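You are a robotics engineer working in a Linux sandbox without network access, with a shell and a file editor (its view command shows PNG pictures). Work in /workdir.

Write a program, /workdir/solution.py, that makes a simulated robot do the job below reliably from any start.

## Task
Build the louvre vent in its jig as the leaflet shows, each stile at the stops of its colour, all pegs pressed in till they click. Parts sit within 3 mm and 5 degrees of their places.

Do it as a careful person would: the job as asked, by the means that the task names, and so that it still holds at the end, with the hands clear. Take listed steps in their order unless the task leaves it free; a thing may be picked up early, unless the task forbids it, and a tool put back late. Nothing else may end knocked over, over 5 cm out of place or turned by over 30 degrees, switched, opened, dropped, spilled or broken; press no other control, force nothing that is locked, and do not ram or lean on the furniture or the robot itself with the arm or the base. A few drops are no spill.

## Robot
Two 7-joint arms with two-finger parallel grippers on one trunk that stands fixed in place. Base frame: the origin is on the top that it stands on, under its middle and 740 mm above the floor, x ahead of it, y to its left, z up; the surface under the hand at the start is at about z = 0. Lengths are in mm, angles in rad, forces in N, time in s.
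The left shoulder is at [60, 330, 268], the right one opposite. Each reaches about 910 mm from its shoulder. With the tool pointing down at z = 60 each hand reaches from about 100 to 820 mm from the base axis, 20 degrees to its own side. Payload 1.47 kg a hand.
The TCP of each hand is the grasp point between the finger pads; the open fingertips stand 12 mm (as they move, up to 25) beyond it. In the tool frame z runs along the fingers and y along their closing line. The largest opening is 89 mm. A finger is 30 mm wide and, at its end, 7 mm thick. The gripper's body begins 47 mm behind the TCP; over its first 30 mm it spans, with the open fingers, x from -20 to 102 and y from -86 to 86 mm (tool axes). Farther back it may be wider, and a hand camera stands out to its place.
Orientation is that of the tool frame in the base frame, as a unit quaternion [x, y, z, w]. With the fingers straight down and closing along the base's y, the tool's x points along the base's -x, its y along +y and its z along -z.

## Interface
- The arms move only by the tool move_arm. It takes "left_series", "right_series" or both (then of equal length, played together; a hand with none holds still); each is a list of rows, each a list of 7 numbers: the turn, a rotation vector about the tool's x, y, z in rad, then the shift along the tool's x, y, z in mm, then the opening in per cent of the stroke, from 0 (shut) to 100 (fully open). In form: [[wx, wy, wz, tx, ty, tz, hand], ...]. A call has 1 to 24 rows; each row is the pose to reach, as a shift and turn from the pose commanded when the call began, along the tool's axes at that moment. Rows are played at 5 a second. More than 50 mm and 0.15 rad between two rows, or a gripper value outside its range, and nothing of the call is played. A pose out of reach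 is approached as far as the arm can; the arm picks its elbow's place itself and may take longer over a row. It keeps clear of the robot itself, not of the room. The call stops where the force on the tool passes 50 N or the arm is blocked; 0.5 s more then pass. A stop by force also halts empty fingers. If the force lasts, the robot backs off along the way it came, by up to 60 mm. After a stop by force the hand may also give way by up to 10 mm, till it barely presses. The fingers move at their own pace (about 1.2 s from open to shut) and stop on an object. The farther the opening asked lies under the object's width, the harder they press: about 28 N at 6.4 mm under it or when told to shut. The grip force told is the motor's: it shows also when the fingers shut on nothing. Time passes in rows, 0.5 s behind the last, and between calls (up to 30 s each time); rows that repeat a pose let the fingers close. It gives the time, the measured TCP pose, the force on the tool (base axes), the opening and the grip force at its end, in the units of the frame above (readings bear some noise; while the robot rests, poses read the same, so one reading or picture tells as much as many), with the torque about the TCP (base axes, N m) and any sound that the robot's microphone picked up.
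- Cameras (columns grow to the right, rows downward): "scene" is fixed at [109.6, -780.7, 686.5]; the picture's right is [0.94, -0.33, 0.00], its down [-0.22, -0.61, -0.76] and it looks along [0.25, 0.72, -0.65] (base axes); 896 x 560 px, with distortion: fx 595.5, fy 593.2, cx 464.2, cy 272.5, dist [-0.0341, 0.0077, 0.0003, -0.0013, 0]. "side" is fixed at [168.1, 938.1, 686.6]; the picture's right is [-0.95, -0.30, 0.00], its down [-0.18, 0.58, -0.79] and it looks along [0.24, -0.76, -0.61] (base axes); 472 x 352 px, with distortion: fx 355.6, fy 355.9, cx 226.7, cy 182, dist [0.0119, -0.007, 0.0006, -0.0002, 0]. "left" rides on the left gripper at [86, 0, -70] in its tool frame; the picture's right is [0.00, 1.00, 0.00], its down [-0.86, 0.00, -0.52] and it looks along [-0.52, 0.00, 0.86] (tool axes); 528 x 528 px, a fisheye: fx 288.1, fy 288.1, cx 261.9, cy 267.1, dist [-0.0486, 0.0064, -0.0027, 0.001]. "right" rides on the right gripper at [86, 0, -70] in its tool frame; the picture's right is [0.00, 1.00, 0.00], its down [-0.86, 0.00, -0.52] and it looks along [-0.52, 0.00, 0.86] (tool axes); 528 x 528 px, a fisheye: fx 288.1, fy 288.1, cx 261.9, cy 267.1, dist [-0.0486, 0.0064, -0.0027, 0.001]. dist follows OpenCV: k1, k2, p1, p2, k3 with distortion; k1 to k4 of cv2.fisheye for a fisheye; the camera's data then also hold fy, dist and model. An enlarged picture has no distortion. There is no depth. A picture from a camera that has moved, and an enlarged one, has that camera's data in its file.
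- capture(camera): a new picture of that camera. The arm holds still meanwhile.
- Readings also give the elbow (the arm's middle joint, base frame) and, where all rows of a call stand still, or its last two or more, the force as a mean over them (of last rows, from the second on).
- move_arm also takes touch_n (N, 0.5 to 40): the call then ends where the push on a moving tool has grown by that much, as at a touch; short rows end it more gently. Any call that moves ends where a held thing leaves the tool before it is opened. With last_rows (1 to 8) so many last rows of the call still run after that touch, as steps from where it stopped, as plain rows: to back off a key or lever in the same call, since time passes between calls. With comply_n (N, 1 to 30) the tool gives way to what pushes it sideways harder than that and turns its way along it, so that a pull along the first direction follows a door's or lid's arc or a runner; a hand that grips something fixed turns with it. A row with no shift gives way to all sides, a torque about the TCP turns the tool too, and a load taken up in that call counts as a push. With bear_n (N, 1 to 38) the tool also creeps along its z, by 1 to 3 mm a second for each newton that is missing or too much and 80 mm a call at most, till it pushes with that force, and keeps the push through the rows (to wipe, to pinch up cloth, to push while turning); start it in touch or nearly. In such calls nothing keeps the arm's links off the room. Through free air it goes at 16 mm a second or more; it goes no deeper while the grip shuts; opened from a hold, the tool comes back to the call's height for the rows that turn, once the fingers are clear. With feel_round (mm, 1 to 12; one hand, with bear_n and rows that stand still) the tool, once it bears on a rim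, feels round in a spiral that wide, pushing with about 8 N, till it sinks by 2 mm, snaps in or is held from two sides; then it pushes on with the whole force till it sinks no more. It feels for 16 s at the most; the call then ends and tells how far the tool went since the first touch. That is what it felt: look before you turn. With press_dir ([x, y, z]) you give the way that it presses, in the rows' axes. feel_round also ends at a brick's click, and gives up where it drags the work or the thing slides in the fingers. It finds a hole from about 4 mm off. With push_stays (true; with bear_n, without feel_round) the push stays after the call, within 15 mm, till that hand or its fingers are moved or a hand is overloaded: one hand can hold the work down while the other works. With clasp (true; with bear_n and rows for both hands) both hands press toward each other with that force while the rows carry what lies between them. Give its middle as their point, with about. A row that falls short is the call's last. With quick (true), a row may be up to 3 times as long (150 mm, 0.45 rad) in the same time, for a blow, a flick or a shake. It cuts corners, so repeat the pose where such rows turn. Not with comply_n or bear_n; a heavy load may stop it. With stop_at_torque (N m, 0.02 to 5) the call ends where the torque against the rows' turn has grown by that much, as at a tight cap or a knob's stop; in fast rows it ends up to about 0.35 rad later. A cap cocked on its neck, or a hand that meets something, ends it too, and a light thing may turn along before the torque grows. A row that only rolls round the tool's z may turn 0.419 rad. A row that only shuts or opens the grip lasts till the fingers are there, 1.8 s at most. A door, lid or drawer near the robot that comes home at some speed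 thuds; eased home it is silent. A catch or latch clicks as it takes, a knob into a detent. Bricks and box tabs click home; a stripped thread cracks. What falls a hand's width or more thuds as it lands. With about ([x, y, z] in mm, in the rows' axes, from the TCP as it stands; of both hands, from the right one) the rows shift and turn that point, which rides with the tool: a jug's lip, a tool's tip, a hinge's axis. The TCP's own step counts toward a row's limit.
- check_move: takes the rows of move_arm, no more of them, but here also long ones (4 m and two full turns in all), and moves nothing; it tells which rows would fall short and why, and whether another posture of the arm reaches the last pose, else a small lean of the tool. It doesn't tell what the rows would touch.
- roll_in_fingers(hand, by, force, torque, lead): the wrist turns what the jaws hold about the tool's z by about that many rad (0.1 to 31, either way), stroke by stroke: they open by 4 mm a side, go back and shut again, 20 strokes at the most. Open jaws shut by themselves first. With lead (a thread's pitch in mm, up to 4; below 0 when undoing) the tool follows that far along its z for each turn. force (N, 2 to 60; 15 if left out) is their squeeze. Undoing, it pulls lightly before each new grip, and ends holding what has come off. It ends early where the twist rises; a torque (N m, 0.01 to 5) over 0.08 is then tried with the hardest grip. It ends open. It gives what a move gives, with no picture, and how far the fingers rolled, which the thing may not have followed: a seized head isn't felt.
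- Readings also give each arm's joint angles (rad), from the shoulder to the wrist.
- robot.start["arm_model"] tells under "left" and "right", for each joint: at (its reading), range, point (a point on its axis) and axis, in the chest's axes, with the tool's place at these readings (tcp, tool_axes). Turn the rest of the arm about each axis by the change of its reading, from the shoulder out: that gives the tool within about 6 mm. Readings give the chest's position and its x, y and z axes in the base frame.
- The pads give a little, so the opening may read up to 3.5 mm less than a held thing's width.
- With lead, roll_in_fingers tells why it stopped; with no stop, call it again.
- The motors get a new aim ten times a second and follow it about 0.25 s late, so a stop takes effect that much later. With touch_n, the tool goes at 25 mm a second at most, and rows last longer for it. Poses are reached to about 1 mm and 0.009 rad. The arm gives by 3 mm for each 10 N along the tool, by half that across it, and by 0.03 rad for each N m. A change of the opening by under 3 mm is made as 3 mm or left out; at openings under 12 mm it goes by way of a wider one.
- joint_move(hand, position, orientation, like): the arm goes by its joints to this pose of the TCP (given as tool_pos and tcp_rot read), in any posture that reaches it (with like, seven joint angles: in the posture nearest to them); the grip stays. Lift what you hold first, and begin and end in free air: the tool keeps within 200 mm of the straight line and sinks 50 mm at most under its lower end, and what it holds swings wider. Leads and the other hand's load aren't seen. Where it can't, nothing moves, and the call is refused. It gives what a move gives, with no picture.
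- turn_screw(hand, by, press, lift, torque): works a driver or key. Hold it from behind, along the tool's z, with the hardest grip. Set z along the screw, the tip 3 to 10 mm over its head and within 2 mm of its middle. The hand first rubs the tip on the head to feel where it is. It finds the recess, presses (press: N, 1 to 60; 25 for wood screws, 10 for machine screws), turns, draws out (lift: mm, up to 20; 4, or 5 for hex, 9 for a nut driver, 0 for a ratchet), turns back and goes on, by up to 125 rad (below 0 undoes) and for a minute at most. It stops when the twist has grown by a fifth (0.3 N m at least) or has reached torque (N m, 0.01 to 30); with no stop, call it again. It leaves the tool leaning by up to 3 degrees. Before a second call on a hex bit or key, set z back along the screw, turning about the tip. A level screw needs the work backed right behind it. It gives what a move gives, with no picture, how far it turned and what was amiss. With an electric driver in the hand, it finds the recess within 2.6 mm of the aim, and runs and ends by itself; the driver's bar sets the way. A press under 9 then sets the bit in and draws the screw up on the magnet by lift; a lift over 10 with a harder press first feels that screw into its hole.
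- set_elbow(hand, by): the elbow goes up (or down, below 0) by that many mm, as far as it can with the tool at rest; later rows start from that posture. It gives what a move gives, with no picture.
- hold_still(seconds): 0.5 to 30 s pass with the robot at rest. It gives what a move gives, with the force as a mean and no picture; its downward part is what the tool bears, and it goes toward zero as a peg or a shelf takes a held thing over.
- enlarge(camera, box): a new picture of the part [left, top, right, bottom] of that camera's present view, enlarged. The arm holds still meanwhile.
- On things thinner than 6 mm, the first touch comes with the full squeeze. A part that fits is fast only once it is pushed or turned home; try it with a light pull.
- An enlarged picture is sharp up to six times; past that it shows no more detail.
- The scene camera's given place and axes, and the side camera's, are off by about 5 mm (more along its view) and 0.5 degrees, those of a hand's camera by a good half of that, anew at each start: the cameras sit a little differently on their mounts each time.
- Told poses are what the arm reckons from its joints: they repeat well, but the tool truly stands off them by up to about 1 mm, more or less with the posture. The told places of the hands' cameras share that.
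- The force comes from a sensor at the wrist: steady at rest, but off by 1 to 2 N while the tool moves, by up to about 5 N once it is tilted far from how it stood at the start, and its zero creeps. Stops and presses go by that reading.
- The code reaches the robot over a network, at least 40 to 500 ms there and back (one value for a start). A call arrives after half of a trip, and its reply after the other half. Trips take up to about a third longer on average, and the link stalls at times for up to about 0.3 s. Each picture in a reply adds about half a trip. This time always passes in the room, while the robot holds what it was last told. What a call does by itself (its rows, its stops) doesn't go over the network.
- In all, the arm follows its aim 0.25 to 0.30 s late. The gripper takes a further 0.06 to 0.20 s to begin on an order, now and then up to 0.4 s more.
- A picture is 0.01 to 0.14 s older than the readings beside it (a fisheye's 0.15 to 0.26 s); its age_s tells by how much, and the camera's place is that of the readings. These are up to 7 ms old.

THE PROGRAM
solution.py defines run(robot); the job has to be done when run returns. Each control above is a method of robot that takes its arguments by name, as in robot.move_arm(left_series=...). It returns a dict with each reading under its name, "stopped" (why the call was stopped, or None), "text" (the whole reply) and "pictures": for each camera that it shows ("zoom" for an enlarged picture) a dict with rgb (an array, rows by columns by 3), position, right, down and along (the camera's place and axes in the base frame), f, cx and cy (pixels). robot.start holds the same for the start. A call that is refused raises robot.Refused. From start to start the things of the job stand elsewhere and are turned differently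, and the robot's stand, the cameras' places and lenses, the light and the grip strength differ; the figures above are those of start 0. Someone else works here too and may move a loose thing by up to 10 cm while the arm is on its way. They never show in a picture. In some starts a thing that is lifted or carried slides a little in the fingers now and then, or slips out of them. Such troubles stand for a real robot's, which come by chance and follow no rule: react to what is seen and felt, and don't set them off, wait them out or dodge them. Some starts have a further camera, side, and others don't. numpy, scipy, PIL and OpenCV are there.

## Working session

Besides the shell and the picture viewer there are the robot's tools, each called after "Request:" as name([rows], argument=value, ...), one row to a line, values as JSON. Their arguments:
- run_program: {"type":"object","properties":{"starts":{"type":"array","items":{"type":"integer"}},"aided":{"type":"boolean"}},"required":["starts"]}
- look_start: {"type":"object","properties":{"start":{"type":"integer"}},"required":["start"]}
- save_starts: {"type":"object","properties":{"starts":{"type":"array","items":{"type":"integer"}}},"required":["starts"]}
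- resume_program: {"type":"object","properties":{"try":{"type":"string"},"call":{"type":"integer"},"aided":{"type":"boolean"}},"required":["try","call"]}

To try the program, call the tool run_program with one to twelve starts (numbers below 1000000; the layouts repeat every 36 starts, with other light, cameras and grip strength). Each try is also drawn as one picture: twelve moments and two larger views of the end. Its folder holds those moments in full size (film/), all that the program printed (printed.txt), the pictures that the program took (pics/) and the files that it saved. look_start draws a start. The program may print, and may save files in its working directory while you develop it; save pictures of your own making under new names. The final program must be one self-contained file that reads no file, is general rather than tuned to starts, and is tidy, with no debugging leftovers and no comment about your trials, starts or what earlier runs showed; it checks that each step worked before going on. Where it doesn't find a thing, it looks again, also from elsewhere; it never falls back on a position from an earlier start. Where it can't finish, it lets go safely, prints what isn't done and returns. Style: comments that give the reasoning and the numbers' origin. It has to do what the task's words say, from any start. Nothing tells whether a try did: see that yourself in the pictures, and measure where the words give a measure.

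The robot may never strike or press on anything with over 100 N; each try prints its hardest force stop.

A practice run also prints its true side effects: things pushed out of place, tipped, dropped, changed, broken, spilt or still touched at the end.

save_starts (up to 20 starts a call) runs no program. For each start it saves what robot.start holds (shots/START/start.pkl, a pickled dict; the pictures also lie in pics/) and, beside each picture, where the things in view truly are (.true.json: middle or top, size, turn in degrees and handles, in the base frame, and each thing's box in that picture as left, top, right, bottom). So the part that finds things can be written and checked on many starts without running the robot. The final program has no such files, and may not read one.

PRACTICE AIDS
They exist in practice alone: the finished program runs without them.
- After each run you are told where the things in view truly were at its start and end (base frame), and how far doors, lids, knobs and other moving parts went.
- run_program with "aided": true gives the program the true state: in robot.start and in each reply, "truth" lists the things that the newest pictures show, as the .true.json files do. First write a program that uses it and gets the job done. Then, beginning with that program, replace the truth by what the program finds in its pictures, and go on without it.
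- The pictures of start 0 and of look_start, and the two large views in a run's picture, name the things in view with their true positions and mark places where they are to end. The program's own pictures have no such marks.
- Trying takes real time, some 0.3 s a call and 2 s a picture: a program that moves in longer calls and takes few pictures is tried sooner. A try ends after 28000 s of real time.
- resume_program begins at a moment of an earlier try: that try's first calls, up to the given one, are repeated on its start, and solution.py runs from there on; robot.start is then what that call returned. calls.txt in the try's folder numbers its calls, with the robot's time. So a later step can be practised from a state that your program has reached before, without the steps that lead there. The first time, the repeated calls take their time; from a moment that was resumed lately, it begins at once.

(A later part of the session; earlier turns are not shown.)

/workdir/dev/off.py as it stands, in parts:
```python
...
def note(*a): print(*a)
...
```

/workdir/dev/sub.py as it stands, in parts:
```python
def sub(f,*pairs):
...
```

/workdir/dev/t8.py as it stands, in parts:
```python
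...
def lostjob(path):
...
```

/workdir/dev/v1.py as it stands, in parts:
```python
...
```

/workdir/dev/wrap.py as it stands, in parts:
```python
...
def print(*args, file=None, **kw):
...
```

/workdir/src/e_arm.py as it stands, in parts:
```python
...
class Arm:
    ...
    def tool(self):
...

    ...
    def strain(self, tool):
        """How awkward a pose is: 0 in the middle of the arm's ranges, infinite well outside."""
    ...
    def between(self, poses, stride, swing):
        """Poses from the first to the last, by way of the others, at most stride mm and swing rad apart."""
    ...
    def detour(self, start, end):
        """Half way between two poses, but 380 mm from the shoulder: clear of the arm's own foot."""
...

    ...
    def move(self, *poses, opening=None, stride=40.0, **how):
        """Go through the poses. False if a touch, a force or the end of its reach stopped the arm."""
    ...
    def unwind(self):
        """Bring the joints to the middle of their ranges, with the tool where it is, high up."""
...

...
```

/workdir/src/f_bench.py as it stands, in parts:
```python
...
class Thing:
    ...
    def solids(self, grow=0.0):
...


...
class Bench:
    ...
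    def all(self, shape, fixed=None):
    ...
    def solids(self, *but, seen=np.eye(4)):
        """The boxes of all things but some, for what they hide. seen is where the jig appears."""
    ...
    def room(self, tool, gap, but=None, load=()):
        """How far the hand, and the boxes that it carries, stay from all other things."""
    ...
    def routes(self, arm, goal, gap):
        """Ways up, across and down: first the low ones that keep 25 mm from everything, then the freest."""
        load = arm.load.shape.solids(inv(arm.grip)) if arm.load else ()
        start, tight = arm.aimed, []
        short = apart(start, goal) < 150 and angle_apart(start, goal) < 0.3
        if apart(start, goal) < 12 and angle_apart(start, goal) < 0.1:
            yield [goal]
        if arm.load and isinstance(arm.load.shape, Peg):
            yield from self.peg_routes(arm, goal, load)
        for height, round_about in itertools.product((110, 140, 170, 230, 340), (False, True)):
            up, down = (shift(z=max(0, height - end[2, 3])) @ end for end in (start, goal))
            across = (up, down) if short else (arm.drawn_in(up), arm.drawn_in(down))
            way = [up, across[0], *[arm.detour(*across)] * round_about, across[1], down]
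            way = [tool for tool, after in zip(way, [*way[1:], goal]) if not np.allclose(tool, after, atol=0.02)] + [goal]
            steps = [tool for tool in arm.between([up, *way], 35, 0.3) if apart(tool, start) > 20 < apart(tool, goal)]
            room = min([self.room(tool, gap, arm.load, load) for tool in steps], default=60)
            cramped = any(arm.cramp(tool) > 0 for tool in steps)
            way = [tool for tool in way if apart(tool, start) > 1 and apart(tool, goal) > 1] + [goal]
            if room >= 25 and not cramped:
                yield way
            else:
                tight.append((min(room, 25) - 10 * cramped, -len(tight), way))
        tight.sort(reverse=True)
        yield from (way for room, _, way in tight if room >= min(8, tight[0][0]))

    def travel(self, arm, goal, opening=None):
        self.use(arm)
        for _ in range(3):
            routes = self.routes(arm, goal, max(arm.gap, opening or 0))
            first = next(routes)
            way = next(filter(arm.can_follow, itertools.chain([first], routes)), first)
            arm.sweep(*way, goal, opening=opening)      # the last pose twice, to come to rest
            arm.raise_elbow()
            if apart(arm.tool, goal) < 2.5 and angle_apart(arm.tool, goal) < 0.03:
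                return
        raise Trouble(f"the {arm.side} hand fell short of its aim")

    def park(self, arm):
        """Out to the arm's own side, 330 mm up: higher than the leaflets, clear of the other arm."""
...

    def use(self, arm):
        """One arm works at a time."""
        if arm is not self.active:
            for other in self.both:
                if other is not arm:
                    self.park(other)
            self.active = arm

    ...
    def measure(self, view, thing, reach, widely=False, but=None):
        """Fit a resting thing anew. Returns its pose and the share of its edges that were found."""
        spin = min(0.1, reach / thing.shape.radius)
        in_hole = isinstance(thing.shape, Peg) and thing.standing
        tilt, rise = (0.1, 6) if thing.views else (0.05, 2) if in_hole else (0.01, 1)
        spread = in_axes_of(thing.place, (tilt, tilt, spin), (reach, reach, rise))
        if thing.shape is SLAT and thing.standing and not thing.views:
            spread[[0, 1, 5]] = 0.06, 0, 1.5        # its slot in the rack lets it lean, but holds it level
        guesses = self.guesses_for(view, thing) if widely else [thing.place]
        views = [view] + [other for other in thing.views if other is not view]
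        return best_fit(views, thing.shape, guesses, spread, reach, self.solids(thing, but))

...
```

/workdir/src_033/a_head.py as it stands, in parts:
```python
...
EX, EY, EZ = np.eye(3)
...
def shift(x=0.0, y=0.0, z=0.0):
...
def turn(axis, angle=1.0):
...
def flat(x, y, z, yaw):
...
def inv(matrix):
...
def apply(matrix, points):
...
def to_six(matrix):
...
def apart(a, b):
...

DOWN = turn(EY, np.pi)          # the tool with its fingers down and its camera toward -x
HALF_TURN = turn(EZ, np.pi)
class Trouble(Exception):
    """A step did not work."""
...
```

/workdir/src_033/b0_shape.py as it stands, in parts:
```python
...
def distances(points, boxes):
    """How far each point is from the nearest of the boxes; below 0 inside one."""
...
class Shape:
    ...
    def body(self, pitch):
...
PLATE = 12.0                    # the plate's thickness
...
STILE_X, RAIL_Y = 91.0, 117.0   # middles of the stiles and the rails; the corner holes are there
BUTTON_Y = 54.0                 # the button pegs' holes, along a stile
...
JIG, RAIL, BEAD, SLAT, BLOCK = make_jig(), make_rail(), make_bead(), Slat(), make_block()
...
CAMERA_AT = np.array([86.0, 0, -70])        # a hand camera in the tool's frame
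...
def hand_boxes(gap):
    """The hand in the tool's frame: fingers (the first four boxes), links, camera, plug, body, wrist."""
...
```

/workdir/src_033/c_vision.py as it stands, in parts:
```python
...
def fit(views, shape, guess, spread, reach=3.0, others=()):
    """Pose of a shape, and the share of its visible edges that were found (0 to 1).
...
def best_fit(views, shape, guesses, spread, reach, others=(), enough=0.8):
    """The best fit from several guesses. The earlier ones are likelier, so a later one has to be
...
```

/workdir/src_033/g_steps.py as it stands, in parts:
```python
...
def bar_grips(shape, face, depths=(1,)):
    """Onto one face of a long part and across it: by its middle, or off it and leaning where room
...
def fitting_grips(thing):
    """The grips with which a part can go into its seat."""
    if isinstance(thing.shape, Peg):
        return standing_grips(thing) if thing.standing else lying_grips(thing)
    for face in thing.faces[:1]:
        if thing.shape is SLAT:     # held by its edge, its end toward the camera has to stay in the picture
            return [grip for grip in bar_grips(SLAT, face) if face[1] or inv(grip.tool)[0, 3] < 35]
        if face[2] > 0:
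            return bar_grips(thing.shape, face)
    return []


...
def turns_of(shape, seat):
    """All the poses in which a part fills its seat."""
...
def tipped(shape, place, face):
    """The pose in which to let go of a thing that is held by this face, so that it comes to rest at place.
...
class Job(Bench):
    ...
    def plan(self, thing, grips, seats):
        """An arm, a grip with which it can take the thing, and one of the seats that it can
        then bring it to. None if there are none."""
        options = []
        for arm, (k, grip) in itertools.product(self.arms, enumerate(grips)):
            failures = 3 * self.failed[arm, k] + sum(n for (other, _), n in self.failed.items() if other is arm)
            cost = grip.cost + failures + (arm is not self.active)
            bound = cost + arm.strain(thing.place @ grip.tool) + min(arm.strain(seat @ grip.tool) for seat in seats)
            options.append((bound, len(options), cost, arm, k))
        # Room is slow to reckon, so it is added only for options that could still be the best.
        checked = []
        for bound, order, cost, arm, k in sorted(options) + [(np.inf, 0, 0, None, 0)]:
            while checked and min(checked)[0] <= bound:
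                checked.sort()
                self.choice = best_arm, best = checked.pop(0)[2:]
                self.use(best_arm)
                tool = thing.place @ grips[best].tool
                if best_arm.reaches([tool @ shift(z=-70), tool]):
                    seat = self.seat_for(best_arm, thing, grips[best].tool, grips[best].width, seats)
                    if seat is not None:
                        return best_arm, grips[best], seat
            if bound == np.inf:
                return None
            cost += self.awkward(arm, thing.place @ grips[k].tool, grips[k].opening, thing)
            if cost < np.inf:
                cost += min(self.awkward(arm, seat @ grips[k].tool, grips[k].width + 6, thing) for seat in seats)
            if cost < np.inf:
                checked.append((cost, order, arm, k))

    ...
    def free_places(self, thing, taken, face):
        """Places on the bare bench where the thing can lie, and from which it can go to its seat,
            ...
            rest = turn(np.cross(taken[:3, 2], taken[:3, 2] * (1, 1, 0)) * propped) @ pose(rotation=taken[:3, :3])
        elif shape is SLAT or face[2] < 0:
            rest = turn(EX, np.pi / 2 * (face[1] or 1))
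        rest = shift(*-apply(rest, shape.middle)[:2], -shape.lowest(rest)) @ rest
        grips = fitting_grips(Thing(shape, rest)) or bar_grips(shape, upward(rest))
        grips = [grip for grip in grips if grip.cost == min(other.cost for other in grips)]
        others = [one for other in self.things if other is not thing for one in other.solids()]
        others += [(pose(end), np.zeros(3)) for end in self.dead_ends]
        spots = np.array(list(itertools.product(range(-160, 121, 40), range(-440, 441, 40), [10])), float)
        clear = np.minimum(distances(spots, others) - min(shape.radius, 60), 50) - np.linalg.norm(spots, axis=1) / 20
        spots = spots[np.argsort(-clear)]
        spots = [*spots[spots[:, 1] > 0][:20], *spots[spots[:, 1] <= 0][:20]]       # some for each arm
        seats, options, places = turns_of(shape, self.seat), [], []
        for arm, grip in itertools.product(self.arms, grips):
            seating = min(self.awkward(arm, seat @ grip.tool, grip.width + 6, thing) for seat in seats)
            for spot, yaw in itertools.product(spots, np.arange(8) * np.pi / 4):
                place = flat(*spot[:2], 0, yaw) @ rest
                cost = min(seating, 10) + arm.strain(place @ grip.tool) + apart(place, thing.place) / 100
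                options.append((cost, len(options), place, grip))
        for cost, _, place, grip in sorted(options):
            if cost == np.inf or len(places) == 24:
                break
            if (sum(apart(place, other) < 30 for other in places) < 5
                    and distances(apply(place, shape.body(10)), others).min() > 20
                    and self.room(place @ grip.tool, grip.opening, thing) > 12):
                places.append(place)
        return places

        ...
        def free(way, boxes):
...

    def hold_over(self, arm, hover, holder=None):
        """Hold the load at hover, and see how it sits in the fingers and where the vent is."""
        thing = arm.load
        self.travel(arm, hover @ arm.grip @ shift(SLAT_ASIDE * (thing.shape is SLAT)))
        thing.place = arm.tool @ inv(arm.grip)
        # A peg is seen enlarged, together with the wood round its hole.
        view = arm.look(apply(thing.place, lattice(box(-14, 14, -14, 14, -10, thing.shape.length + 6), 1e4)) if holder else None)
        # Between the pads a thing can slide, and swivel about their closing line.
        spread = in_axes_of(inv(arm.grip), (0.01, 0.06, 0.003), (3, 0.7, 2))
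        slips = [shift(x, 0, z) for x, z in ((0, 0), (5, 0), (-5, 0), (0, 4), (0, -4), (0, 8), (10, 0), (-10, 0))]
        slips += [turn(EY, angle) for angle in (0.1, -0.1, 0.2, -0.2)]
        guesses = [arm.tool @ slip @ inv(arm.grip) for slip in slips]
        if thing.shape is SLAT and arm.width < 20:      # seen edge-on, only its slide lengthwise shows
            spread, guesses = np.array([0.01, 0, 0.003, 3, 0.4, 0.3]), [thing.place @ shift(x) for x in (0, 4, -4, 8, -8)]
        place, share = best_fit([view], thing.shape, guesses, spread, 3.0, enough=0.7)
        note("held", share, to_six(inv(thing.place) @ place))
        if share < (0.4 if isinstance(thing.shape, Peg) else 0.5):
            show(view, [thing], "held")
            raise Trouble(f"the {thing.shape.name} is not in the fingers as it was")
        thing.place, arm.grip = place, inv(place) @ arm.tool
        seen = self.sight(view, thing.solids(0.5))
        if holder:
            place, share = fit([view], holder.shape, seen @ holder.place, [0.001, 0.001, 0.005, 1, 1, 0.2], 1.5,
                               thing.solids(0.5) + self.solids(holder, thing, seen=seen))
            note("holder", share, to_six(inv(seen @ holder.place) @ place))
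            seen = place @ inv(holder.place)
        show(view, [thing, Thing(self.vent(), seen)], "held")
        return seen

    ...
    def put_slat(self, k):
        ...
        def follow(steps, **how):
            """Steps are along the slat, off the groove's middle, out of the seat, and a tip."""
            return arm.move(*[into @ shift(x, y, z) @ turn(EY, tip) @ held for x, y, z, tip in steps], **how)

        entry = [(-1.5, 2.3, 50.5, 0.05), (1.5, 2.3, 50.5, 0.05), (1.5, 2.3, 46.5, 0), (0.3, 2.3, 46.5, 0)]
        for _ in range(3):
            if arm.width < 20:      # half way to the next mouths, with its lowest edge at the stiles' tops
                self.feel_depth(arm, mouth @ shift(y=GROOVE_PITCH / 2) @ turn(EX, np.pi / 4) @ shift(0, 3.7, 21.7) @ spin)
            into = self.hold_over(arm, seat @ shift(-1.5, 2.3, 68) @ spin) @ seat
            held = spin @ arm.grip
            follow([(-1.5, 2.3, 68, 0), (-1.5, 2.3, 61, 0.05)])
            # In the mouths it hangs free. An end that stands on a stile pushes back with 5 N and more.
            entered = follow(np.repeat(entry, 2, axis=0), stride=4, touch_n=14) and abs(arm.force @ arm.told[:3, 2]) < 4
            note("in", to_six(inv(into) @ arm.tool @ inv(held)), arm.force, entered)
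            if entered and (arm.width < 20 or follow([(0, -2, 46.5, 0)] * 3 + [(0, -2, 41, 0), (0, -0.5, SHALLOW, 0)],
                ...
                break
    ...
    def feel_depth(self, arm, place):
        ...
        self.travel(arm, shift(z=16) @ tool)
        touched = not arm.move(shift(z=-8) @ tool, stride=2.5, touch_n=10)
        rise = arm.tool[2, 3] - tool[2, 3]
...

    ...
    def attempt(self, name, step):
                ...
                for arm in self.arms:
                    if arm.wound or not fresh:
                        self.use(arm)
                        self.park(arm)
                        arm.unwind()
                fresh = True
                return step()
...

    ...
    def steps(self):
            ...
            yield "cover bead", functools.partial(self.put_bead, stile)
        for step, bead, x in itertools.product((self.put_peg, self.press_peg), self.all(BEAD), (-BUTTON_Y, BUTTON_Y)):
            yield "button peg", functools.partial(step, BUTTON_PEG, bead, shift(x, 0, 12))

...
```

```bash
cd /workdir && cat src/c_vision.py && cat dev/t8.py && cat build.py
```

```text
# ---------------------------------------------------------------------------------------------
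# Measuring: a shape's edges are drawn into a picture and pulled onto the edges seen there
# ---------------------------------------------------------------------------------------------

class View:
    """A picture from a hand camera, with the camera's pose put right by its calibration."""

    def __init__(self, picture, world, mount, blockers, tint):
        self.rgb = np.asarray(picture["rgb"], np.float32)
        # Edges are sought in a log-like scale, so that they count alike in light and in shade.
        self.log = np.log(self.rgb + 25)
        axes = np.array([picture["right"], picture["down"], picture["along"]], float).T
        left, _, right = np.linalg.svd(axes)
        self.told = pose(picture["position"], left @ right)
        self.frame = world @ self.told @ mount
        self.focal = np.array([picture["f"], picture.get("fy") or picture["f"]], float)
        self.centre = np.array([picture["cx"], picture["cy"]], float)
        self.fisheye = picture["dist"] if picture.get("model") == "fisheye" else None
        self.blockers, self.tint = list(blockers), tint

    @property
    def eye(self):
        return self.frame[:3, 3]

    def bend(self, angle):
        return angle * np.polyval([*self.fisheye[::-1], 1], angle ** 2)

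    def project(self, local):
        """Pixels of points given in the camera's own frame."""
        if self.fisheye is None:
            plane = local[..., :2] / np.maximum(local[..., 2:], 1e-3)
        else:
            off = np.maximum(np.hypot(local[..., 0], local[..., 1]), 1e-9)
            angle = np.minimum(np.arctan2(off, local[..., 2]), 1.5)
            plane = local[..., :2] * (self.bend(angle) / off)[..., None]
        return plane * self.focal + self.centre

    def pixels(self, points):
        return self.project(apply(inv(self.frame), points))

    def inside(self, pixels, margin=3):
        height, width = self.rgb.shape[:2]
        within = ((pixels >= margin) & (pixels < (width - margin, height - margin))).all(-1)
        if self.fisheye is not None:
            within &= np.linalg.norm((pixels - self.centre) / self.focal, axis=-1) < FISHEYE_RIM
        return within

    def sees(self, points):
        """Which points lie in the picture and are not behind the robot's own hand."""
        return self.inside(self.pixels(points)) & ~hidden(points, self.eye, self.blockers)

    def brightness(self, points):
        return self.sample(self.rgb, self.pixels(points)).mean(-1)

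    def sample(self, image, pixels):
        grid = pixels.reshape(len(pixels), -1, 2).astype(np.float32)
        values = cv2.remap(image, grid, None, cv2.INTER_LINEAR, borderMode=cv2.BORDER_REPLICATE)
        return values.reshape(*pixels.shape[:-1], -1)


def hidden(points, eye, boxes):
    """Which points have one of the boxes (pose, half sizes) between them and the eye."""
    behind = np.zeros(points.shape[:-1], bool)
    for box, half in boxes:
        start, end = apply(inv(box), points), apply(inv(box), eye)
        way = end - start
        way[np.abs(way) < 1e-9] = 1e-9
        low, high = (-half - start) / way, (half - start) / way
        enter, leave = np.minimum(low, high).max(-1), np.maximum(low, high).min(-1)
        behind |= (enter < leave) & (leave > 0) & (enter < 1)
    return behind


def edge_candidates(view, pixels, tangents, reach):
    """For each pixel, the three strongest edges across its tangent: offsets and strengths."""
    normals = tangents[:, ::-1] * (1, -1)
    across = np.arange(-np.ceil(reach) - 3, np.ceil(reach) + 3.1, 0.5)
    grid = (pixels[:, None, None] + across[None, :, None, None] * normals[:, None, None]
            + np.arange(-2, 2.1)[None, None, :, None] * tangents[:, None, None])
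    profile = view.sample(view.log, grid).mean(2)
    slope = np.linalg.norm(ndimage.gaussian_filter1d(profile, 1.6, axis=1, order=1), axis=2) * 2
    before, here, after = slope[:, 4:-6], slope[:, 5:-5], slope[:, 6:-4]
    peaks = np.where((here >= before) & (here > after), here, 0)
    offsets = across[5:-5] + 0.25 * (before - after) / np.minimum(before - 2 * here + after, -1e-9)
    best = np.argsort(-peaks, axis=1)[:, :3]
    peaks = np.take_along_axis(peaks, best, 1)
    offsets = np.where(peaks > 0, np.take_along_axis(offsets, best, 1), 0)
    # Wood grain and noise stay under 0.02 a pixel; true edges mostly reach 0.06 and more.
    return normals, offsets, peaks ** 2 / (peaks ** 2 + 0.04 ** 2)


def drawn_edges(view, shape, place, others):
    """The shape's edge points that the view shows: the points, their pixels and tangents."""
    points, tangents = shape.edges(apply(inv(place), view.eye))
    world = apply(place, points)
    pixels = view.pixels(world)
    along = view.pixels(apply(place, points + 0.1 * tangents)) - pixels
    scale = view.focal[0] / np.linalg.norm(world - view.eye, axis=1)
    keep = (view.sees(world) & ~hidden(world, view.eye, others)
            & (np.linalg.norm(along, axis=1) > 0.03 * scale))
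    return points[keep], pixels[keep], unit(along[keep]), scale[keep], np.abs(tangents[keep] @ shape.axis) > 0.9


def edge_marks(view, pixels, tangents, width):
    """How well an edge shows within about width pixels of each pixel, 0 to 1."""
    if not len(pixels):
        return np.zeros(0)
    _, offsets, strengths = edge_candidates(view, pixels, tangents, 2.5 * width.max())
    return (strengths * np.exp(-0.5 * (offsets / width[:, None]) ** 2)).max(1)


def share_of(marks, lengthwise):
    """A bar that has slid along itself still has its long edges, so its cross edges count as much."""
    groups = [group for group in (marks[lengthwise], marks[~lengthwise]) if len(group) > 5]
    return np.mean([group.mean() for group in groups]) if groups else 0.0


def overshoot(view, shape, place, others):
    """1 where a face that should be plain is cut by a step: the thing ends short of its drawing."""
    pairs = apply(place, shape.plain)
    shown = (view.sees(pairs) & ~hidden(pairs, view.eye, [*others, *shape.solids(place, -0.25)])).all(1)
    if not shown.any():
        return 0.0
    ends = view.sample(view.log, view.pixels(pairs[shown])).mean(-1)
    return np.clip((np.abs(ends[:, 0] - ends[:, 1]).max() - 0.2) / 0.2, 0, 1)


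def fit(views, shape, guess, spread, reach=3.0, others=()):
    """Pose of a shape, and the share of its visible edges that were found (0 to 1).

    spread is how far the pose may be off the guess (three turns and three shifts in the shape's
    axes), reach how far from the drawn edges to look (mm). The pull narrows round by round, so
    that a strong edge nearby draws the shape in at first, but does not bias the result.
    """
    spread = np.maximum(np.asarray(spread, float), 1e-6)
    steps = np.array([1e-4] * 3 + [1e-2] * 3)
    six = np.zeros(6)
    for narrow in (1.0, 0.5, 0.2, 0.0):
        found, lengthwise = [], []
        for view in views:
            points, pixels, tangents, scale, along = drawn_edges(view, shape, guess @ from_six(six), others)
            if len(points):
                lengthwise.append(along)
                width = np.maximum(0.6 * reach * narrow * scale, 0.9)
                normals, offsets, strengths = edge_candidates(view, pixels, tangents, 2.5 * width.max())
                levels = (pixels * normals).sum(1)[:, None] + offsets
                found.append((view, points, normals, levels, strengths, width[:, None]))
        if sum(len(entry[1]) for entry in found) < 12:
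            return guess, 0.0
        for _ in range(5):
            matrix, vector, marks = np.diag(spread ** -2.0), -six / spread ** 2, []
            places = [guess @ from_six(six + step) for step in (0 * six, *np.diag(steps))]
            for view, points, normals, levels, strengths, width in found:
                back = inv(view.frame)
                drawn = np.array([(view.project(apply(back @ place, points)) * normals).sum(1)
                                  for place in places])
                slopes = (drawn[1:] - drawn[0]).T / steps
                misses = levels - drawn[0][:, None]
                pulls = strengths * np.exp(-0.5 * (misses / width) ** 2)
                miss = np.take_along_axis(misses, pulls.argmax(1)[:, None], 1)[:, 0]
                weight = pulls.max(1) / width[:, 0] ** 2
                matrix += slopes.T @ (slopes * weight[:, None])
                vector += slopes.T @ (miss * weight)
                marks.append(pulls.max(1))
            six = six + np.linalg.solve(matrix, vector)
    place, share = guess @ from_six(six), share_of(np.concatenate(marks), np.concatenate(lengthwise))
    return place, share * (1 - 0.4 * np.mean([overshoot(view, shape, place, others) for view in views]))


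def best_fit(views, shape, guesses, spread, reach, others=(), enough=0.8):
    """The best fit from several guesses. The earlier ones are likelier, so a later one has to be
    clearly better, and is not even tried once a fit is good enough."""
    best = None
    for guess in guesses:
        result = fit(views, shape, guess, spread, reach, others)
        if best is None or result[1] > best[1] + 0.03:
            best = result
        if best[1] > enough:
            break
    return best
from fake import *
import glob
def lostjob(path):
    st=pickle.load(open(path,'rb'))
    import fake
    fake.state=lambda run,k: st
    job=fakejob(None)
    return job,st
if __name__=='__main__':
    job,st=lostjob(sys.argv[1])
    for t in job.things: print(t.shape.name, f6(t.place), t.fixed)
    for n,p,h in st['lost']: print('lost',n,f6(p))
import sys,glob,base64,zlib,re
# build.py [last=N] [state=path] | final
a=dict(x.split('=') if '=' in x else (x,1) for x in sys.argv[1:])
src=''.join(open(f).read() for f in sorted(glob.glob('/workdir/src/*.py')))
if 'final' in a:
    src=re.sub(r'^ *(note|show)\(.*\n','',src,flags=re.M)
else:
    st=base64.b64encode(zlib.compress(open(glob.glob(a['state'])[0],'rb').read())).decode() if 'state' in a else ''
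    if st: print(glob.glob(a['state']))
    src+=f"\nDROP={a.get('drop',0)}\nSEED={a.get('seed',0)}\nDROPS={a.get('drops','').split(',')}\nSTATE={st!r}\nLAST={a.get('last',99)}\nSKIP={[s for s in a.get('skip','').split(',') if s]}\n"+open('/workdir/dev/wrap.py').read()
compile(src,'solution.py','exec')
open('/workdir/solution.py','w').write(src)
```

```bash
cd /workdir && cat dev/s1.py; cat dev/wrap.py | head -120
```

```text
from off import *
rows=[]
for d in sorted(glob.glob('/workdir/runs/03[03]_start*')):
    L=open(d+'/notes.txt').read().splitlines(); log={}
    for l in open(d+'/log.txt'):
        m=re.match(r"(\d+) move_arm (left|right) .*?s [\d.]+ \[(.*?)\] \[(.*?)\] ([\d.]+) ",l)
        if m: log[int(m[1])]=(np.array(m[4].split(),float),float(m[5]))
    for i,l in enumerate(L):
        m=re.match(r'\[(\d+)\] in (<.*>) \[.*\] (True|False)',l)
        if not m: continue
        n=int(m[1]); p=p6(m[2]); k=max(j for j in log if j<n); dF=log[n][0]-log[k][0]
        nxt=[x for x in L[i+1:i+12] if re.search(r'\] (touch|in |!!|=====)',x)][:3]
        t=[x for x in nxt[:1] if '] touch' in x]; tz=p6(t[0][t[0].index('<'):])[2,3] if t else np.nan
        bad=any('not fully' in x or 'not in its' in x for x in nxt)
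        take=[x for x in L[:i] if '] take' in x][-1]; g=p6(take[take.index('<'):])
        held=[x for x in L[:i] if '] held' in x][-1]; h=p6(held[held.index('<'):])
        rows.append((np.linalg.norm(p[:3,3]-(0.3,2.3,46.5)),np.linalg.norm(dF),d[-11:],n,p[:3,3].round(1),dF.round(1),m[3],tz,bad,log[n][1],abs(apply(g,CAMERA_AT)[0]),h[0,3],held.split()[2]))
print(len(rows))
for r in sorted(rows,key=lambda r:-r[0])[:52]:
    if r[0]<10: print(f"{r[0]:.1f} dF {r[1]:.1f}",*r[2:7],f"touch {r[7]:.0f}",'BAD' if r[8] else '',f"gap {r[9]:.0f} cam {r[10]:.0f} slide {r[11]:.1f} {r[12]}")
print([ (round(r[0],1),round(r[1],1),r[2],r[3],round(r[7])) for r in rows if r[8] and r[0]<1.2])

# ======== development wrapper ========
import pickle, base64, time, traceback, zlib
np.set_printoptions(precision=2, suppress=True, linewidth=220)
DEV = dict(n=0, shown=0)
def fmt(a):
    if isinstance(a, (float, np.floating)): return f"{a:.2f}"
    if isinstance(a, np.ndarray) and a.shape == (6,): return f"<{np.degrees(a[:3]).round(1)} {a[3:].round(1)}>"
    return str(a).replace("\n", " / ")
NOTES = open("notes.txt", "w"); TRUTH = open("truth.txt", "w")
import builtins
def note(*args): builtins.print(f"[{DEV['n']}]", *map(fmt, args), file=NOTES, flush=True)
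def print(*args, file=None, **kw):
    if file: return builtins.print(*args, file=file, **kw)
    note("!!", *args); builtins.print(f"[{DEV['n']}]", *args)
def show(view, things, tag):
    s = 2 if view.rgb.shape[0] < 600 else 1
    im = cv2.resize(view.rgb.astype(np.uint8), None, fx=s, fy=s, interpolation=cv2.INTER_CUBIC)
    for k, t in enumerate(things):
        _, px, *_ = drawn_edges(view, t.shape, t.place, things[0].solids(0.5) if k else ())
        for u in px: cv2.circle(im, tuple(np.round(((u + 0.5) * s - 0.5) * 16).astype(int)), 14, (0, 255, 0) if k == 0 else (0, 200, 255), -1, cv2.LINE_AA, 4)
    DEV['shown'] += 1
    if DEV.get('truth') and tag != 'found':
        o = DEV['job'].active.origin; m = apply(o, things[0].middle)
        c = [t for t in DEV['truth'] if things[0].shape.name.split()[-1] in t['name'] and 'centre' in t]
        if c:
            t = min(c, key=lambda t: np.linalg.norm(t['centre'] - m)); np.linalg.norm(t['centre'] - m) < 25 and note("      true-est", tag, ((t['centre'] - m) @ o[:3, :3]).round(1))
    cv2.imwrite(f"o{DEV['n']:04d}_{tag}{DEV['shown'] if tag == 'found' else ''}.jpg", im[..., ::-1])
class Logged:
    def __init__(self, robot):
        self.r, self.start, self.Refused = robot, robot.start, robot.Refused
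        self.log = open("log.txt", "w")
    def __getattr__(self, name):
        def call(**kw):
            DEV['n'] += 1
            t = time.time()
            try: r = getattr(self.r, name)(**kw)
            except self.Refused as e:
                print(DEV['n'], name, "REFUSED", e, file=self.log, flush=True); note("REFUSED", name, e); raise
            side = next((k[:-7] for k in kw if k.endswith("_series")), kw.get("hand"))
            out = [DEV['n'], name, side, {k: (len(v) if k.endswith("_series") else v) for k, v in kw.items()}, f"{time.time() - t:.1f}s"]
            if side and side + "_tool_pos" in r:
                out += [r['clock']] + [np.array(r[f"{side}_{k}"]) for k in ("tool_pos", "force", "finger_gap", "joint angles")] + [r['stopped']]
                extra = {k: v for k, v in r.items() if k not in self.start and k != 'truth' and 'joints allow' not in k}
                if extra: out.append(extra)
            elif name == "check_move": out.append(r['text'][:200])
            if r.get('truth'): DEV['truth'] = r['truth']; print(DEV['n'], [(t['name'], list(t['centre'])) for t in r['truth'] if 'centre' in t], file=TRUTH, flush=True)
            print(*out, file=self.log, flush=True)
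            return r
        return call
SHAPES = {s.name: s for s in globals().copy().values() if isinstance(s, Shape)}
def dump(job, k):
    st = dict(k=k, n=DEV['n'], active=job.active and job.active.side, things=[(t.shape.name, {a: b for a, b in vars(t).items() if a not in ('shape', 'views')}) for t in job.things],
              arms=[{a: b for a, b in vars(arm).items() if a not in ('robot', 'first_view', 'load')} for arm in job.both], back=job.back, working=[a.side for a in job.arms],
              first=[{a: b for a, b in job.both[0].robot.start['pictures'][s].items() if a != 'rgb'} for s in ('right', 'left')],
              start={a: b for a, b in job.both[0].robot.start.items() if a not in ('pictures', 'text', 'truth')})
    if job.lost: st['lost'] = [(t.shape.name, t.place, h) for t, h in job.lost]
    DEV['k'] = k
    pickle.dump(st, open(f"{'lost' if job.lost else 'state'}{k:02d}_{DEV['n']}.pkl", "wb"))
_fetch = Job.fetch
def fetch(self, shape, seat):
    if self.lost: dump(self, DEV['k'])
    return _fetch(self, shape, seat)
Job.fetch = fetch
_sweep = Arm.sweep
def sweep(self, *poses, opening=None):
    if self.load and DEV.get('drop') is not None:
        path = self.between([self.aimed, *poses], 40, 0.12); k = max(1, int(DEV.pop('drop') * (len(path) - 2)))
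        if k > 8: _sweep(self, *path[:k - 8])
        part = path[max(0, k - 8):k + 2]; rows = self.rows(part)
        for row in rows[self.side + '_series'][-3:]: row[6] = (self.width + 12) / FULL_GAP * 100
        self.read(self.robot.move_arm(**rows)); self.aim, self.trust = self.told, 0
        note("DROPPED", self.load.shape.name, to_six(self.tool @ inv(self.grip)))
        self.move(self.aimed, opening=0)
    return _sweep(self, *poses, opening=opening)
Arm.sweep = sweep
def run(robot):
    robot = Logged(robot); first = 0; real = robot.start
    if STATE:
        st = pickle.loads(zlib.decompress(base64.b64decode(STATE)))
        robot.start = dict(st['start'], text='', pictures={s: dict(p, rgb=np.zeros((528, 528, 3), np.uint8) + 60) for s, p in zip(('right', 'left'), st['first'])})
    job = DEV['job'] = Job(robot)
    if STATE:
        first, DEV['n'] = st['k'], st['n']
        job.back, job.arms = st['back'], [a for a in job.both if a.side in st['working']]
        for arm, d in zip(job.both, st['arms']):
            vars(arm).update(d)
            if arm.side == st['active']: job.active = arm
        for name, d in st['things']:
            t = Thing(SHAPES[name], None); vars(t).update(d); job.things.append(t)
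        if 'lost' in st:
            job.lost = [(Thing(SHAPES[name], place), hints) for name, place, hints in st['lost']]
            for arm in job.both:
                arm.read(real); arm.aim, arm.trust, arm.opening = arm.told, 0, arm.gap
    t0 = time.time()
    try:
        for k, (name, step) in enumerate(job.steps()):
            if k < first or any(s in name for s in SKIP): continue
            dump(job, k)
            if k >= LAST: break
            note("=====", k, name, f"{time.time() - t0:.0f}s")
            rng = np.random.default_rng([k, SEED, int(abs(robot.start['left_tool_pos'][0]) * 10)])
            DEV['drop'] = rng.uniform(0.05, 0.95) if rng.random() < DROP and any(s in name for s in DROPS) else None
            (job.attempt(name, step) if hasattr(job, 'attempt') else step())
        else:
            dump(job, k + 1); note("===== ALL DONE")
    except Exception:
        print(traceback.format_exc()[-500:])
    if hasattr(job, 'finish') and LAST > 50: job.finish()
    print("end", k, name, f"{time.time() - t0:.0f}s", f"cpu {time.process_time():.0f}s")
```

```bash
cd /workdir/dev && cat > ed13.py <<'EOF'
from sub import sub
# A
sub('src/f_bench.py',
'''            way = [up, across[0], *[arm.detour(*across)] * round_about, across[1], down]
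            way = [tool for tool, after in zip(way, [*way[1:], goal]) if not np.allclose(tool, after, atol=0.02)] + [goal]
            steps = [tool for tool in arm.between([up, *way], 35, 0.3) if apart(tool, start) > 20 < apart(tool, goal)]
''','''            way = distinct([up, across[0], *[arm.detour(*across)] * round_about, across[1], down])
            steps = arm.between(way, 35, 0.3)[:-1]
''',
'''            way = [tool for tool in way if apart(tool, start) > 1 and apart(tool, goal) > 1] + [goal]
''','''            way = distinct([start, *way, goal])[1:] or [goal]
''',
'''                return
        raise Trouble(f"the {arm.side} hand fell short of its aim")
''','''                return
            if arm.wound:
                self.freshen(arm)
        raise Trouble(f"the {arm.side} hand fell short of its aim")
''',
'''        for _ in range(3):
            if apart(arm.tool, goal) > 20:
                routes''','''        for again in range(3):
            if apart(arm.tool, goal) > 20:
                if again and arm.wound:     # the last joint may be at its end, far from where it should be
                    beyond = arm.joints[6] - np.clip(arm.joints[6], -2.2, 2.2)
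                    arm.move(shift(z=40) @ arm.aimed @ turn(EZ, arm.sense * beyond))
                routes''',
'''    def use(self, arm):
''','''    def freshen(self, arm):
        """Untangle an arm's joints where there is room for it."""
        self.use(arm)
        self.park(arm)
        if arm.tool[2, 3] > 250:
            arm.unwind()

    def use(self, arm):
''',
'''            spread[[0, 1, 5]] = 0.06, 0, 1.5        # its slot''','''            spread[[0, 1, 5]] = 0.06, 0, 0.4 * reach        # its slot''')
sub('src/a_head.py','''DOWN = turn(EY, np.pi) ''','''def distinct(poses):
    """The poses without those that only repeat the one before."""
    return poses[:1] + [b for a, b in zip(poses, poses[1:]) if not np.allclose(a, b, atol=0.02)]


DOWN = turn(EY, np.pi) ''')
sub('src/g_steps.py',
'''        then bring it to. None if there are none."""
        options = []
''','''        then bring it to. None if there are none."""
        for arm in self.arms:
            if arm.wound:       # or it would seem to reach less than it can
                self.freshen(arm)
        options = []
''',
'''                    if arm.wound or not fresh:
                        self.use(arm)
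                        self.park(arm)
                        arm.unwind()
''','''                    if arm.wound or not fresh:
                        self.freshen(arm)
''',
# B
'''        for step, bead, x in itertools.product((self.put_peg, self.press_peg), self.all(BEAD), (-BUTTON_Y, BUTTON_Y)):
''','''        # A button peg holds by its last millimetres only, so each is pressed before the next is fetched.
        for bead, x, step in itertools.product(self.all(BEAD), (-BUTTON_Y, BUTTON_Y), (self.put_peg, self.press_peg)):
''',
'''    def hold_over(self, arm, hover, holder=None):
        """Hold the load at hover, and see how it sits in the fingers and where the vent is."""
''','''    def hold_over(self, arm, hover, holder=None, doubt=False):
        """Hold the load at hover, and see how it sits in the fingers and where the vent is."""
''',
'''        if thing.shape is SLAT and arm.width < 20:      # seen edge-on, only its slide lengthwise shows
            spread, guesses = np.array([0.01, 0, 0.003, 3, 0.4, 0.3]), [thing.place @ shift(x) for x in (0, 4, -4, 8, -8)]
        place, share = best_fit([view], thing.shape, guesses, spread, 3.0, enough=0.7)
        note("held", share, to_six(inv(thing.place) @ place))
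        if share < (0.4 if isinstance(thing.shape, Peg) else 0.5):
''','''        edge_on = thing.shape is SLAT and arm.width < 20
        if edge_on:     # only a slide lengthwise would show, and that faintly; its weight does not pull it that way
            spread = np.array([0.01, 0, 0.003, 3 if doubt else 0.1, 0.4, 0.3])
            guesses = [thing.place @ shift(x) for x in ((0, 4, -4, 8, -8) if doubt else (0,))]
        place, share = best_fit([view], thing.shape, guesses, spread, 3.0, enough=0.7)
        note("held", share, to_six(inv(thing.place) @ place))
        if share < (0.3 if edge_on else 0.4 if isinstance(thing.shape, Peg) else 0.5):
''',
'''            place, share = fit([view], holder.shape, seen @ holder.place, [0.001, 0.001, 0.005, 1, 1, 0.2], 1.5,
                               thing.solids(0.5) + self.solids(holder, thing, seen=seen))
''','''            guesses = [seen @ holder.place @ shift(y=y) for y in ((0, 3, -3, 6, -6) if holder.shape is BEAD else (0,))]
            place, share = best_fit([view], holder.shape, guesses, [0.001, 0.001, 0.005, 1, 1, 0.2], 1.5,
                                    thing.solids(0.5) + self.solids(holder, thing, seen=seen), enough=0.62)
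''',
# D
'''        for _ in range(3):
            if arm.width < 20:      # half way''','''        for tries in range(3):
            if arm.width < 20:      # half way''',
'''            into = self.hold_over(arm, seat @ shift(-1.5, 2.3, 68) @ spin) @ seat
''','''            into = self.hold_over(arm, seat @ shift(-1.5, 2.3, 68) @ spin, doubt=tries > 0) @ seat
''',
'''            # In the mouths it hangs free. An end that stands on a stile pushes back with 5 N and more.
            entered = follow(np.repeat(entry, 2, axis=0), stride=4, touch_n=14) and abs(arm.force @ arm.told[:3, 2]) < 4
''','''            # In the mouths it hangs free. An end that stands on a stile pushes back with 3 N and more.
            hanging = arm.force
            entered = follow(np.repeat(entry, 2, axis=0), stride=4, touch_n=14) and np.linalg.norm(arm.force - hanging) < 2.7
''',
'''arm.move(shift(z=-8) @ tool, stride=2.5, touch_n=10)''','''arm.move(shift(z=-12) @ tool, stride=2.5, touch_n=10)''',
'''            return [grip for grip in bar_grips(SLAT, face) if face[1] or inv(grip.tool)[0, 3] < 35]
''','''            return [grip._replace(cost=grip.cost + 4 * (face[2] and abs(apply(grip.tool, CAMERA_AT)[0]) > 80))
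                    for grip in bar_grips(SLAT, face) if face[1] or inv(grip.tool)[0, 3] < 35]
''',
# C
'''        spots = np.array(list(itertools.product(range(-160, 121, 40), range(-440, 441, 40), [10])), float)
        clear = np.minimum(distances(spots, others) - min(shape.radius, 60), 50) - np.linalg.norm(spots, axis=1) / 20
        spots = spots[np.argsort(-clear)]
        spots = [*spots[spots[:, 1] > 0][:20], *spots[spots[:, 1] <= 0][:20]]       # some for each arm
        seats, options, places = turns_of(shape, self.seat), [], []
''','''        spots = np.array([flat(x, y, 0, yaw) @ rest for x, y, yaw in itertools.product(
            range(-160, 121, 40), range(-440, 441, 20), np.arange(8) * np.pi / 4)])
        outlines = np.array([apply(spot, shape.body(30)) for spot in spots])
        clear = np.minimum(distances(outlines.reshape(-1, 3), others).reshape(len(spots), -1).min(1), 45)
        order = [k for k in np.argsort(np.linalg.norm(spots[:, :2, 3], axis=1) / 20 - clear) if clear[k] > 8]
        order = [k for side in (-1, 1) for k in [k for k in order if side * spots[k, 1, 3] > 0][:160]]  # some for each arm
        seats, options, places = turns_of(shape, self.seat), [], []
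''',
'''            for spot, yaw in itertools.product(spots, np.arange(8) * np.pi / 4):
                place = flat(*spot[:2], 0, yaw) @ rest
                cost = min(seating, 10) + arm.strain(place @ grip.tool) + apart(place, thing.place) / 100
                options.append((cost, len(options), place, grip))
''','''            for place, margin in zip(spots[order], clear[order]):
                cost = min(seating, 10) + arm.strain(place @ grip.tool) + apart(place, thing.place) / 100 - margin / 10
                options.append((cost, len(options), place, grip))
''',
'''            if (sum(apart(place, other) < 30 for other in places) < 5
                    and distances(apply(place, shape.body(10)), others).min() > 20
                    and self.room(place @ grip.tool, grip.opening, thing) > 12):
''','''            if (sum(apart(place, other) < 30 for other in places) < 5
                    and distances(apply(place, shape.body(10)), others).min() > 8
                    and self.room(place @ grip.tool, grip.opening, thing) > 8):
''')
EOF
python3 ed13.py && cd .. && python3 build.py && cd dev && time python3 v1.py ../runs/033_start45/lost04_184.pkl
```

```text
blue stile <[-0.3 -0.1 -3.2] [ -24.4 -254.3    0.2]> False
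rail <[  0.3   0.6 173.3] [ -47.8 -322.1   -0.5]> False
rail <[  0.2   0.3 143.4] [  63.  -440.6   -1.1]> False
lost red stile <[89.2  7.4  6.8] [ -13.4 -172.7   15.4]> [array([0., 1., 0.])]
24 ['<[ -0.  -0. -90.] [-160.  -40.    0.]>', '<[ -0.  -0. -90.] [-160.   40.    0.]>', '<[ -0.  -0. -90.] [-160.  140.    0.]>', '<[0. 0. 0.] [-160. -180.    0.]>', '<[ 0.  0. 90.] [-160.  160.    0.]>', '<[0. 0. 0.] [-160. -180.    0.]>']
right pick [np.float64(0.0), np.float64(0.0), np.float64(0.0), np.float64(0.0), np.float64(0.0)]
room [np.float64(16.9), np.float64(16.9), np.float64(15.3), np.float64(15.3), np.float64(14.9)]
rel [inf, inf, inf, inf, inf, inf, inf, inf]
rel room [np.float64(-1.8), np.float64(-1.8), np.float64(-1.8), np.float64(-1.8), np.float64(-6.0), np.float64(-6.0), np.float64(-4.8), np.float64(-4.8)]
left pick [np.float64(1.2), np.float64(1.2), np.float64(1.2), np.float64(1.2), np.float64(1.2)]
room [np.float64(16.9), np.float64(16.9), np.float64(15.3), np.float64(15.3), np.float64(14.9)]
rel [inf, inf, inf, inf, inf, inf, inf, inf]
rel room [np.float64(-1.8), np.float64(-1.8), np.float64(-1.8), np.float64(-1.8), np.float64(-6.0), np.float64(-6.0), np.float64(-4.8), np.float64(-4.8)]
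real	0m35.799s
user	0m37.710s
sys	0m0.267s
```

```bash
cd /workdir && sed -n 290,339p src/b0_shape.py; cd dev; cat > v2.py <<'EOF'
from t8 import *
import time
job,st=lostjob(sys.argv[1])
n,p,h=st['lost'][0]; thing=Thing(SH[n],p); job.things.append(thing); print('lost',n,f6(p),thing.faces)
job.seat=flat(-STILE_X,0,PLATE,-np.pi/2)
for face in thing.faces:
    grips=bar_grips(thing.shape,face,(1,.65,.4))
    t=time.time(); places=job.free_places(thing,thing.place,face); print(len(places),time.time()-t)
    rel=[tipped(thing.shape,p,face) for p in places]
    r=rel[0]
    for g in grips[:36]:
        tool=r@g.tool; boxes=hand_boxes(g.width+6)
        hs=[((tool@m)[2,3]-(np.abs((tool@m)[:3,:3])@h)[2]).round(1) for m,h in boxes]
        print(round(g.cost,1),g.opening,np.array(hs), np.round(tool[:3,2],2))
EOF
python3 v2.py ../runs/033_start45/lost04_184.pkl
```

```text
        leaflet.patch("white", 8, 14, y * 0.8, y * 0.94, 0)
    leaflet.patch("white", 5, 5, -180, 180, 0)
    leaflet.patch("bench", -8, -8, -180, 180, 0)
    middle, half = box(0, 8, -210, 210, 0, 297)
    leaflet.boxes.append((lean @ middle, half))
    leaflet.solid(0, LEAFLET_FOOT, -210, 210, 0, 4)
    leaflet.solid(100, LEAFLET_FOOT, -140, 140, 0, 160)     # its prop
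    return leaflet


JIG, RAIL, BEAD, SLAT, BLOCK = make_jig(), make_rail(), make_bead(), Slat(), make_block()
LEAFLET = make_leaflet()
RACK = Shape("rack")                        # x along the slats that stand in it
RACK.solid(-45, 45, -78, 78, 0, 22)
POST = Shape("post")                        # an arm's foot, or the camera's pole between them
POST.solid(-62, 62, -45, 45, 0, 340)
POST.solid(-45, 45, -62, 62, 0, 340)
RED_STILE, BLUE_STILE = make_stile("red", 1), make_stile("blue", -1)
CORNER_PEG = Peg("corner peg", [(0, 3.5), (4, 5), (53, 5), (54, 4.2)], [0, 3], "pale")
BUTTON_PEG = Peg("button peg", [(0, 2.25), (4.3, 3.3), (26, 3.3), (26, 8), (35.6, 8), (38.4, 5.1)],
                 [0, 3, 4, 5], "black")

PEG_THROUGH = {CORNER_PEG: 20.0, BUTTON_PEG: 12.0}     # how deep a peg is in when it meets the stile,
PEG_DEPTH = {CORNER_PEG: 36.0, BUTTON_PEG: 26.0}       # and once it has clicked; the last 11 mm are tight

CAMERA_AT = np.array([86.0, 0, -70])        # a hand camera in the tool's frame
FISHEYE_RIM = 1.02                          # beyond this radius, in focal lengths, all is black
FULL_GAP = 88.8


def fingertip(gap):
    """How far the fingertips stand beyond the TCP: they swing on 55 mm links, from 12 when open."""
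    return np.sqrt(55 ** 2 - (35.5 - (FULL_GAP - gap) / 2) ** 2) - 30


def hand_boxes(gap):
    """The hand in the tool's frame: fingers (the first four boxes), links, camera, plug, body, wrist."""
    tip, half = fingertip(gap), gap / 2
    boxes = [box(-15, 15, a * half, a * (half + 7), tip - 38, tip) for a in (-1, 1)]
    boxes += [box(-10, 10, a * half, a * (half + 14), tip - 50, tip - 11) for a in (-1, 1)]
    boxes += [box(-20, 20, a * half, a * (half + 26), -47, tip - 38) for a in (-1, 1)]
    reach = max(half + 42, 58)
    boxes += [box(-22, 22, -reach, reach, -77, -46), box(38, 104, -23, 23, -122, -45), box(-68, -39, -26, 26, -150, -78)]
    # Body and wrist are round: each is two boxes that cross.
    return boxes + [box(-x, x, -y, y, z0, z1) for x, y, z0, z1 in (
        (42, 30, -160, -68), (29, 57, -160, -68), (52, 32, -300, -160), (32, 52, -300, -160))]


def finger_corners(gap):
    return np.vstack([lattice(one, 1e4) for one in hand_boxes(gap)[:2]])
lost red stile <[89.2  7.4  6.8] [ -13.4 -172.7   15.4]> [array([0., 1., 0.])]
24 5.854600667953491
2.0 54.0 [49.1  3.2 54.6  2.7 68.1  5.8  7.6 43.4 57.4 48.9 25.5 93.3 75.9] [-0.87  0.   -0.5 ]
2.0 54.0 [ 3.2 49.1  2.7 54.6  5.8 68.1  7.6 43.4 57.4 48.9 25.5 93.3 75.9] [-0.87  0.   -0.5 ]
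4.1 54.0 [50.7  4.8 56.2  4.3 69.7  7.4  9.2 45.  58.9 50.5 27.1 94.8 77.5] [-0.87  0.   -0.5 ]
4.1 54.0 [ 4.8 50.7  4.3 56.2  7.4 69.7  9.2 45.  58.9 50.5 27.1 94.8 77.5] [-0.87  0.   -0.5 ]
5.6 54.0 [51.8  5.9 57.3  5.4 70.8  8.5 10.3 46.1 60.1 51.6 28.2 96.  78.6] [-0.87  0.   -0.5 ]
5.6 54.0 [ 5.9 51.8  5.4 57.3  8.5 70.8 10.3 46.1 60.1 51.6 28.2 96.  78.6] [-0.87  0.   -0.5 ]
5.0 45.0 [49.1  3.2 54.6  2.7 68.1  5.8  7.6 43.4 57.4 48.9 25.5 93.3 75.9] [-0.87  0.   -0.5 ]
5.0 45.0 [ 3.2 49.1  2.7 54.6  5.8 68.1  7.6 43.4 57.4 48.9 25.5 93.3 75.9] [-0.87  0.   -0.5 ]
7.1 45.0 [50.7  4.8 56.2  4.3 69.7  7.4  9.2 45.  58.9 50.5 27.1 94.8 77.5] [-0.87  0.   -0.5 ]
7.1 45.0 [ 4.8 50.7  4.3 56.2  7.4 69.7  9.2 45.  58.9 50.5 27.1 94.8 77.5] [-0.87  0.   -0.5 ]
8.6 45.0 [51.8  5.9 57.3  5.4 70.8  8.5 10.3 46.1 60.1 51.6 28.2 96.  78.6] [-0.87  0.   -0.5 ]
8.6 45.0 [ 5.9 51.8  5.4 57.3  8.5 70.8 10.3 46.1 60.1 51.6 28.2 96.  78.6] [-0.87  0.   -0.5 ]
4.0 54.0 [49.1  3.2 55.   3.1 66.9  4.6  5.6 31.3 62.5 44.1 22.4 85.8 71. ] [-0.84 -0.25 -0.49]
4.0 54.0 [ 3.2 49.1  3.1 55.   4.6 66.9  5.6 48.9 49.2 44.1 22.4 85.8 71. ] [-0.84 -0.25 -0.49]
6.1 54.0 [50.7  4.8 56.6  4.7 68.5  6.2  7.2 32.9 64.  45.7 23.9 87.4 72.6] [-0.84 -0.25 -0.49]
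6.1 54.0 [ 4.8 50.7  4.7 56.6  6.2 68.5  7.2 50.5 50.8 45.7 23.9 87.4 72.6] [-0.84 -0.25 -0.49]
7.6 54.0 [51.8  5.9 57.7  5.8 69.6  7.3  8.3 34.  65.2 46.8 25.1 88.5 73.7] [-0.84 -0.25 -0.49]
7.6 54.0 [ 5.9 51.8  5.8 57.7  7.3 69.6  8.3 51.6 51.9 46.8 25.1 88.5 73.7] [-0.84 -0.25 -0.49]
7.0 45.0 [49.1  3.2 55.   3.1 66.9  4.6  5.6 31.3 62.5 44.1 22.4 85.8 71. ] [-0.84 -0.25 -0.49]
7.0 45.0 [ 3.2 49.1  3.1 55.   4.6 66.9  5.6 48.9 49.2 44.1 22.4 85.8 71. ] [-0.84 -0.25 -0.49]
9.1 45.0 [50.7  4.8 56.6  4.7 68.5  6.2  7.2 32.9 64.  45.7 23.9 87.4 72.6] [-0.84 -0.25 -0.49]
9.1 45.0 [ 4.8 50.7  4.7 56.6  6.2 68.5  7.2 50.5 50.8 45.7 23.9 87.4 72.6] [-0.84 -0.25 -0.49]
10.6 45.0 [51.8  5.9 57.7  5.8 69.6  7.3  8.3 34.  65.2 46.8 25.1 88.5 73.7] [-0.84 -0.25 -0.49]
10.6 45.0 [ 5.9 51.8  5.8 57.7  7.3 69.6  8.3 51.6 51.9 46.8 25.1 88.5 73.7] [-0.84 -0.25 -0.49]
4.0 54.0 [49.1  3.2 55.   3.1 66.9  4.6  5.6 48.9 49.2 44.1 22.4 85.8 71. ] [-0.84  0.25 -0.49]
4.0 54.0 [ 3.2 49.1  3.1 55.   4.6 66.9  5.6 31.3 62.5 44.1 22.4 85.8 71. ] [-0.84  0.25 -0.49]
6.1 54.0 [50.7  4.8 56.6  4.7 68.5  6.2  7.2 50.5 50.8 45.7 23.9 87.4 72.6] [-0.84  0.25 -0.49]
6.1 54.0 [ 4.8 50.7  4.7 56.6  6.2 68.5  7.2 32.9 64.  45.7 23.9 87.4 72.6] [-0.84  0.25 -0.49]
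7.6 54.0 [51.8  5.9 57.7  5.8 69.6  7.3  8.3 51.6 51.9 46.8 25.1 88.5 73.7] [-0.84  0.25 -0.49]
7.6 54.0 [ 5.9 51.8  5.8 57.7  7.3 69.6  8.3 34.  65.2 46.8 25.1 88.5 73.7] [-0.84  0.25 -0.49]
7.0 45.0 [49.1  3.2 55.   3.1 66.9  4.6  5.6 48.9 49.2 44.1 22.4 85.8 71. ] [-0.84  0.25 -0.49]
7.0 45.0 [ 3.2 49.1  3.1 55.   4.6 66.9  5.6 31.3 62.5 44.1 22.4 85.8 71. ] [-0.84  0.25 -0.49]
9.1 45.0 [50.7  4.8 56.6  4.7 68.5  6.2  7.2 50.5 50.8 45.7 23.9 87.4 72.6] [-0.84  0.25 -0.49]
9.1 45.0 [ 4.8 50.7  4.7 56.6  6.2 68.5  7.2 32.9 64.  45.7 23.9 87.4 72.6] [-0.84  0.25 -0.49]
10.6 45.0 [51.8  5.9 57.7  5.8 69.6  7.3  8.3 51.6 51.9 46.8 25.1 88.5 73.7] [-0.84  0.25 -0.49]
10.6 45.0 [ 5.9 51.8  5.8 57.7  7.3 69.6  8.3 34.  65.2 46.8 25.1 88.5 73.7] [-0.84  0.25 -0.49]
```

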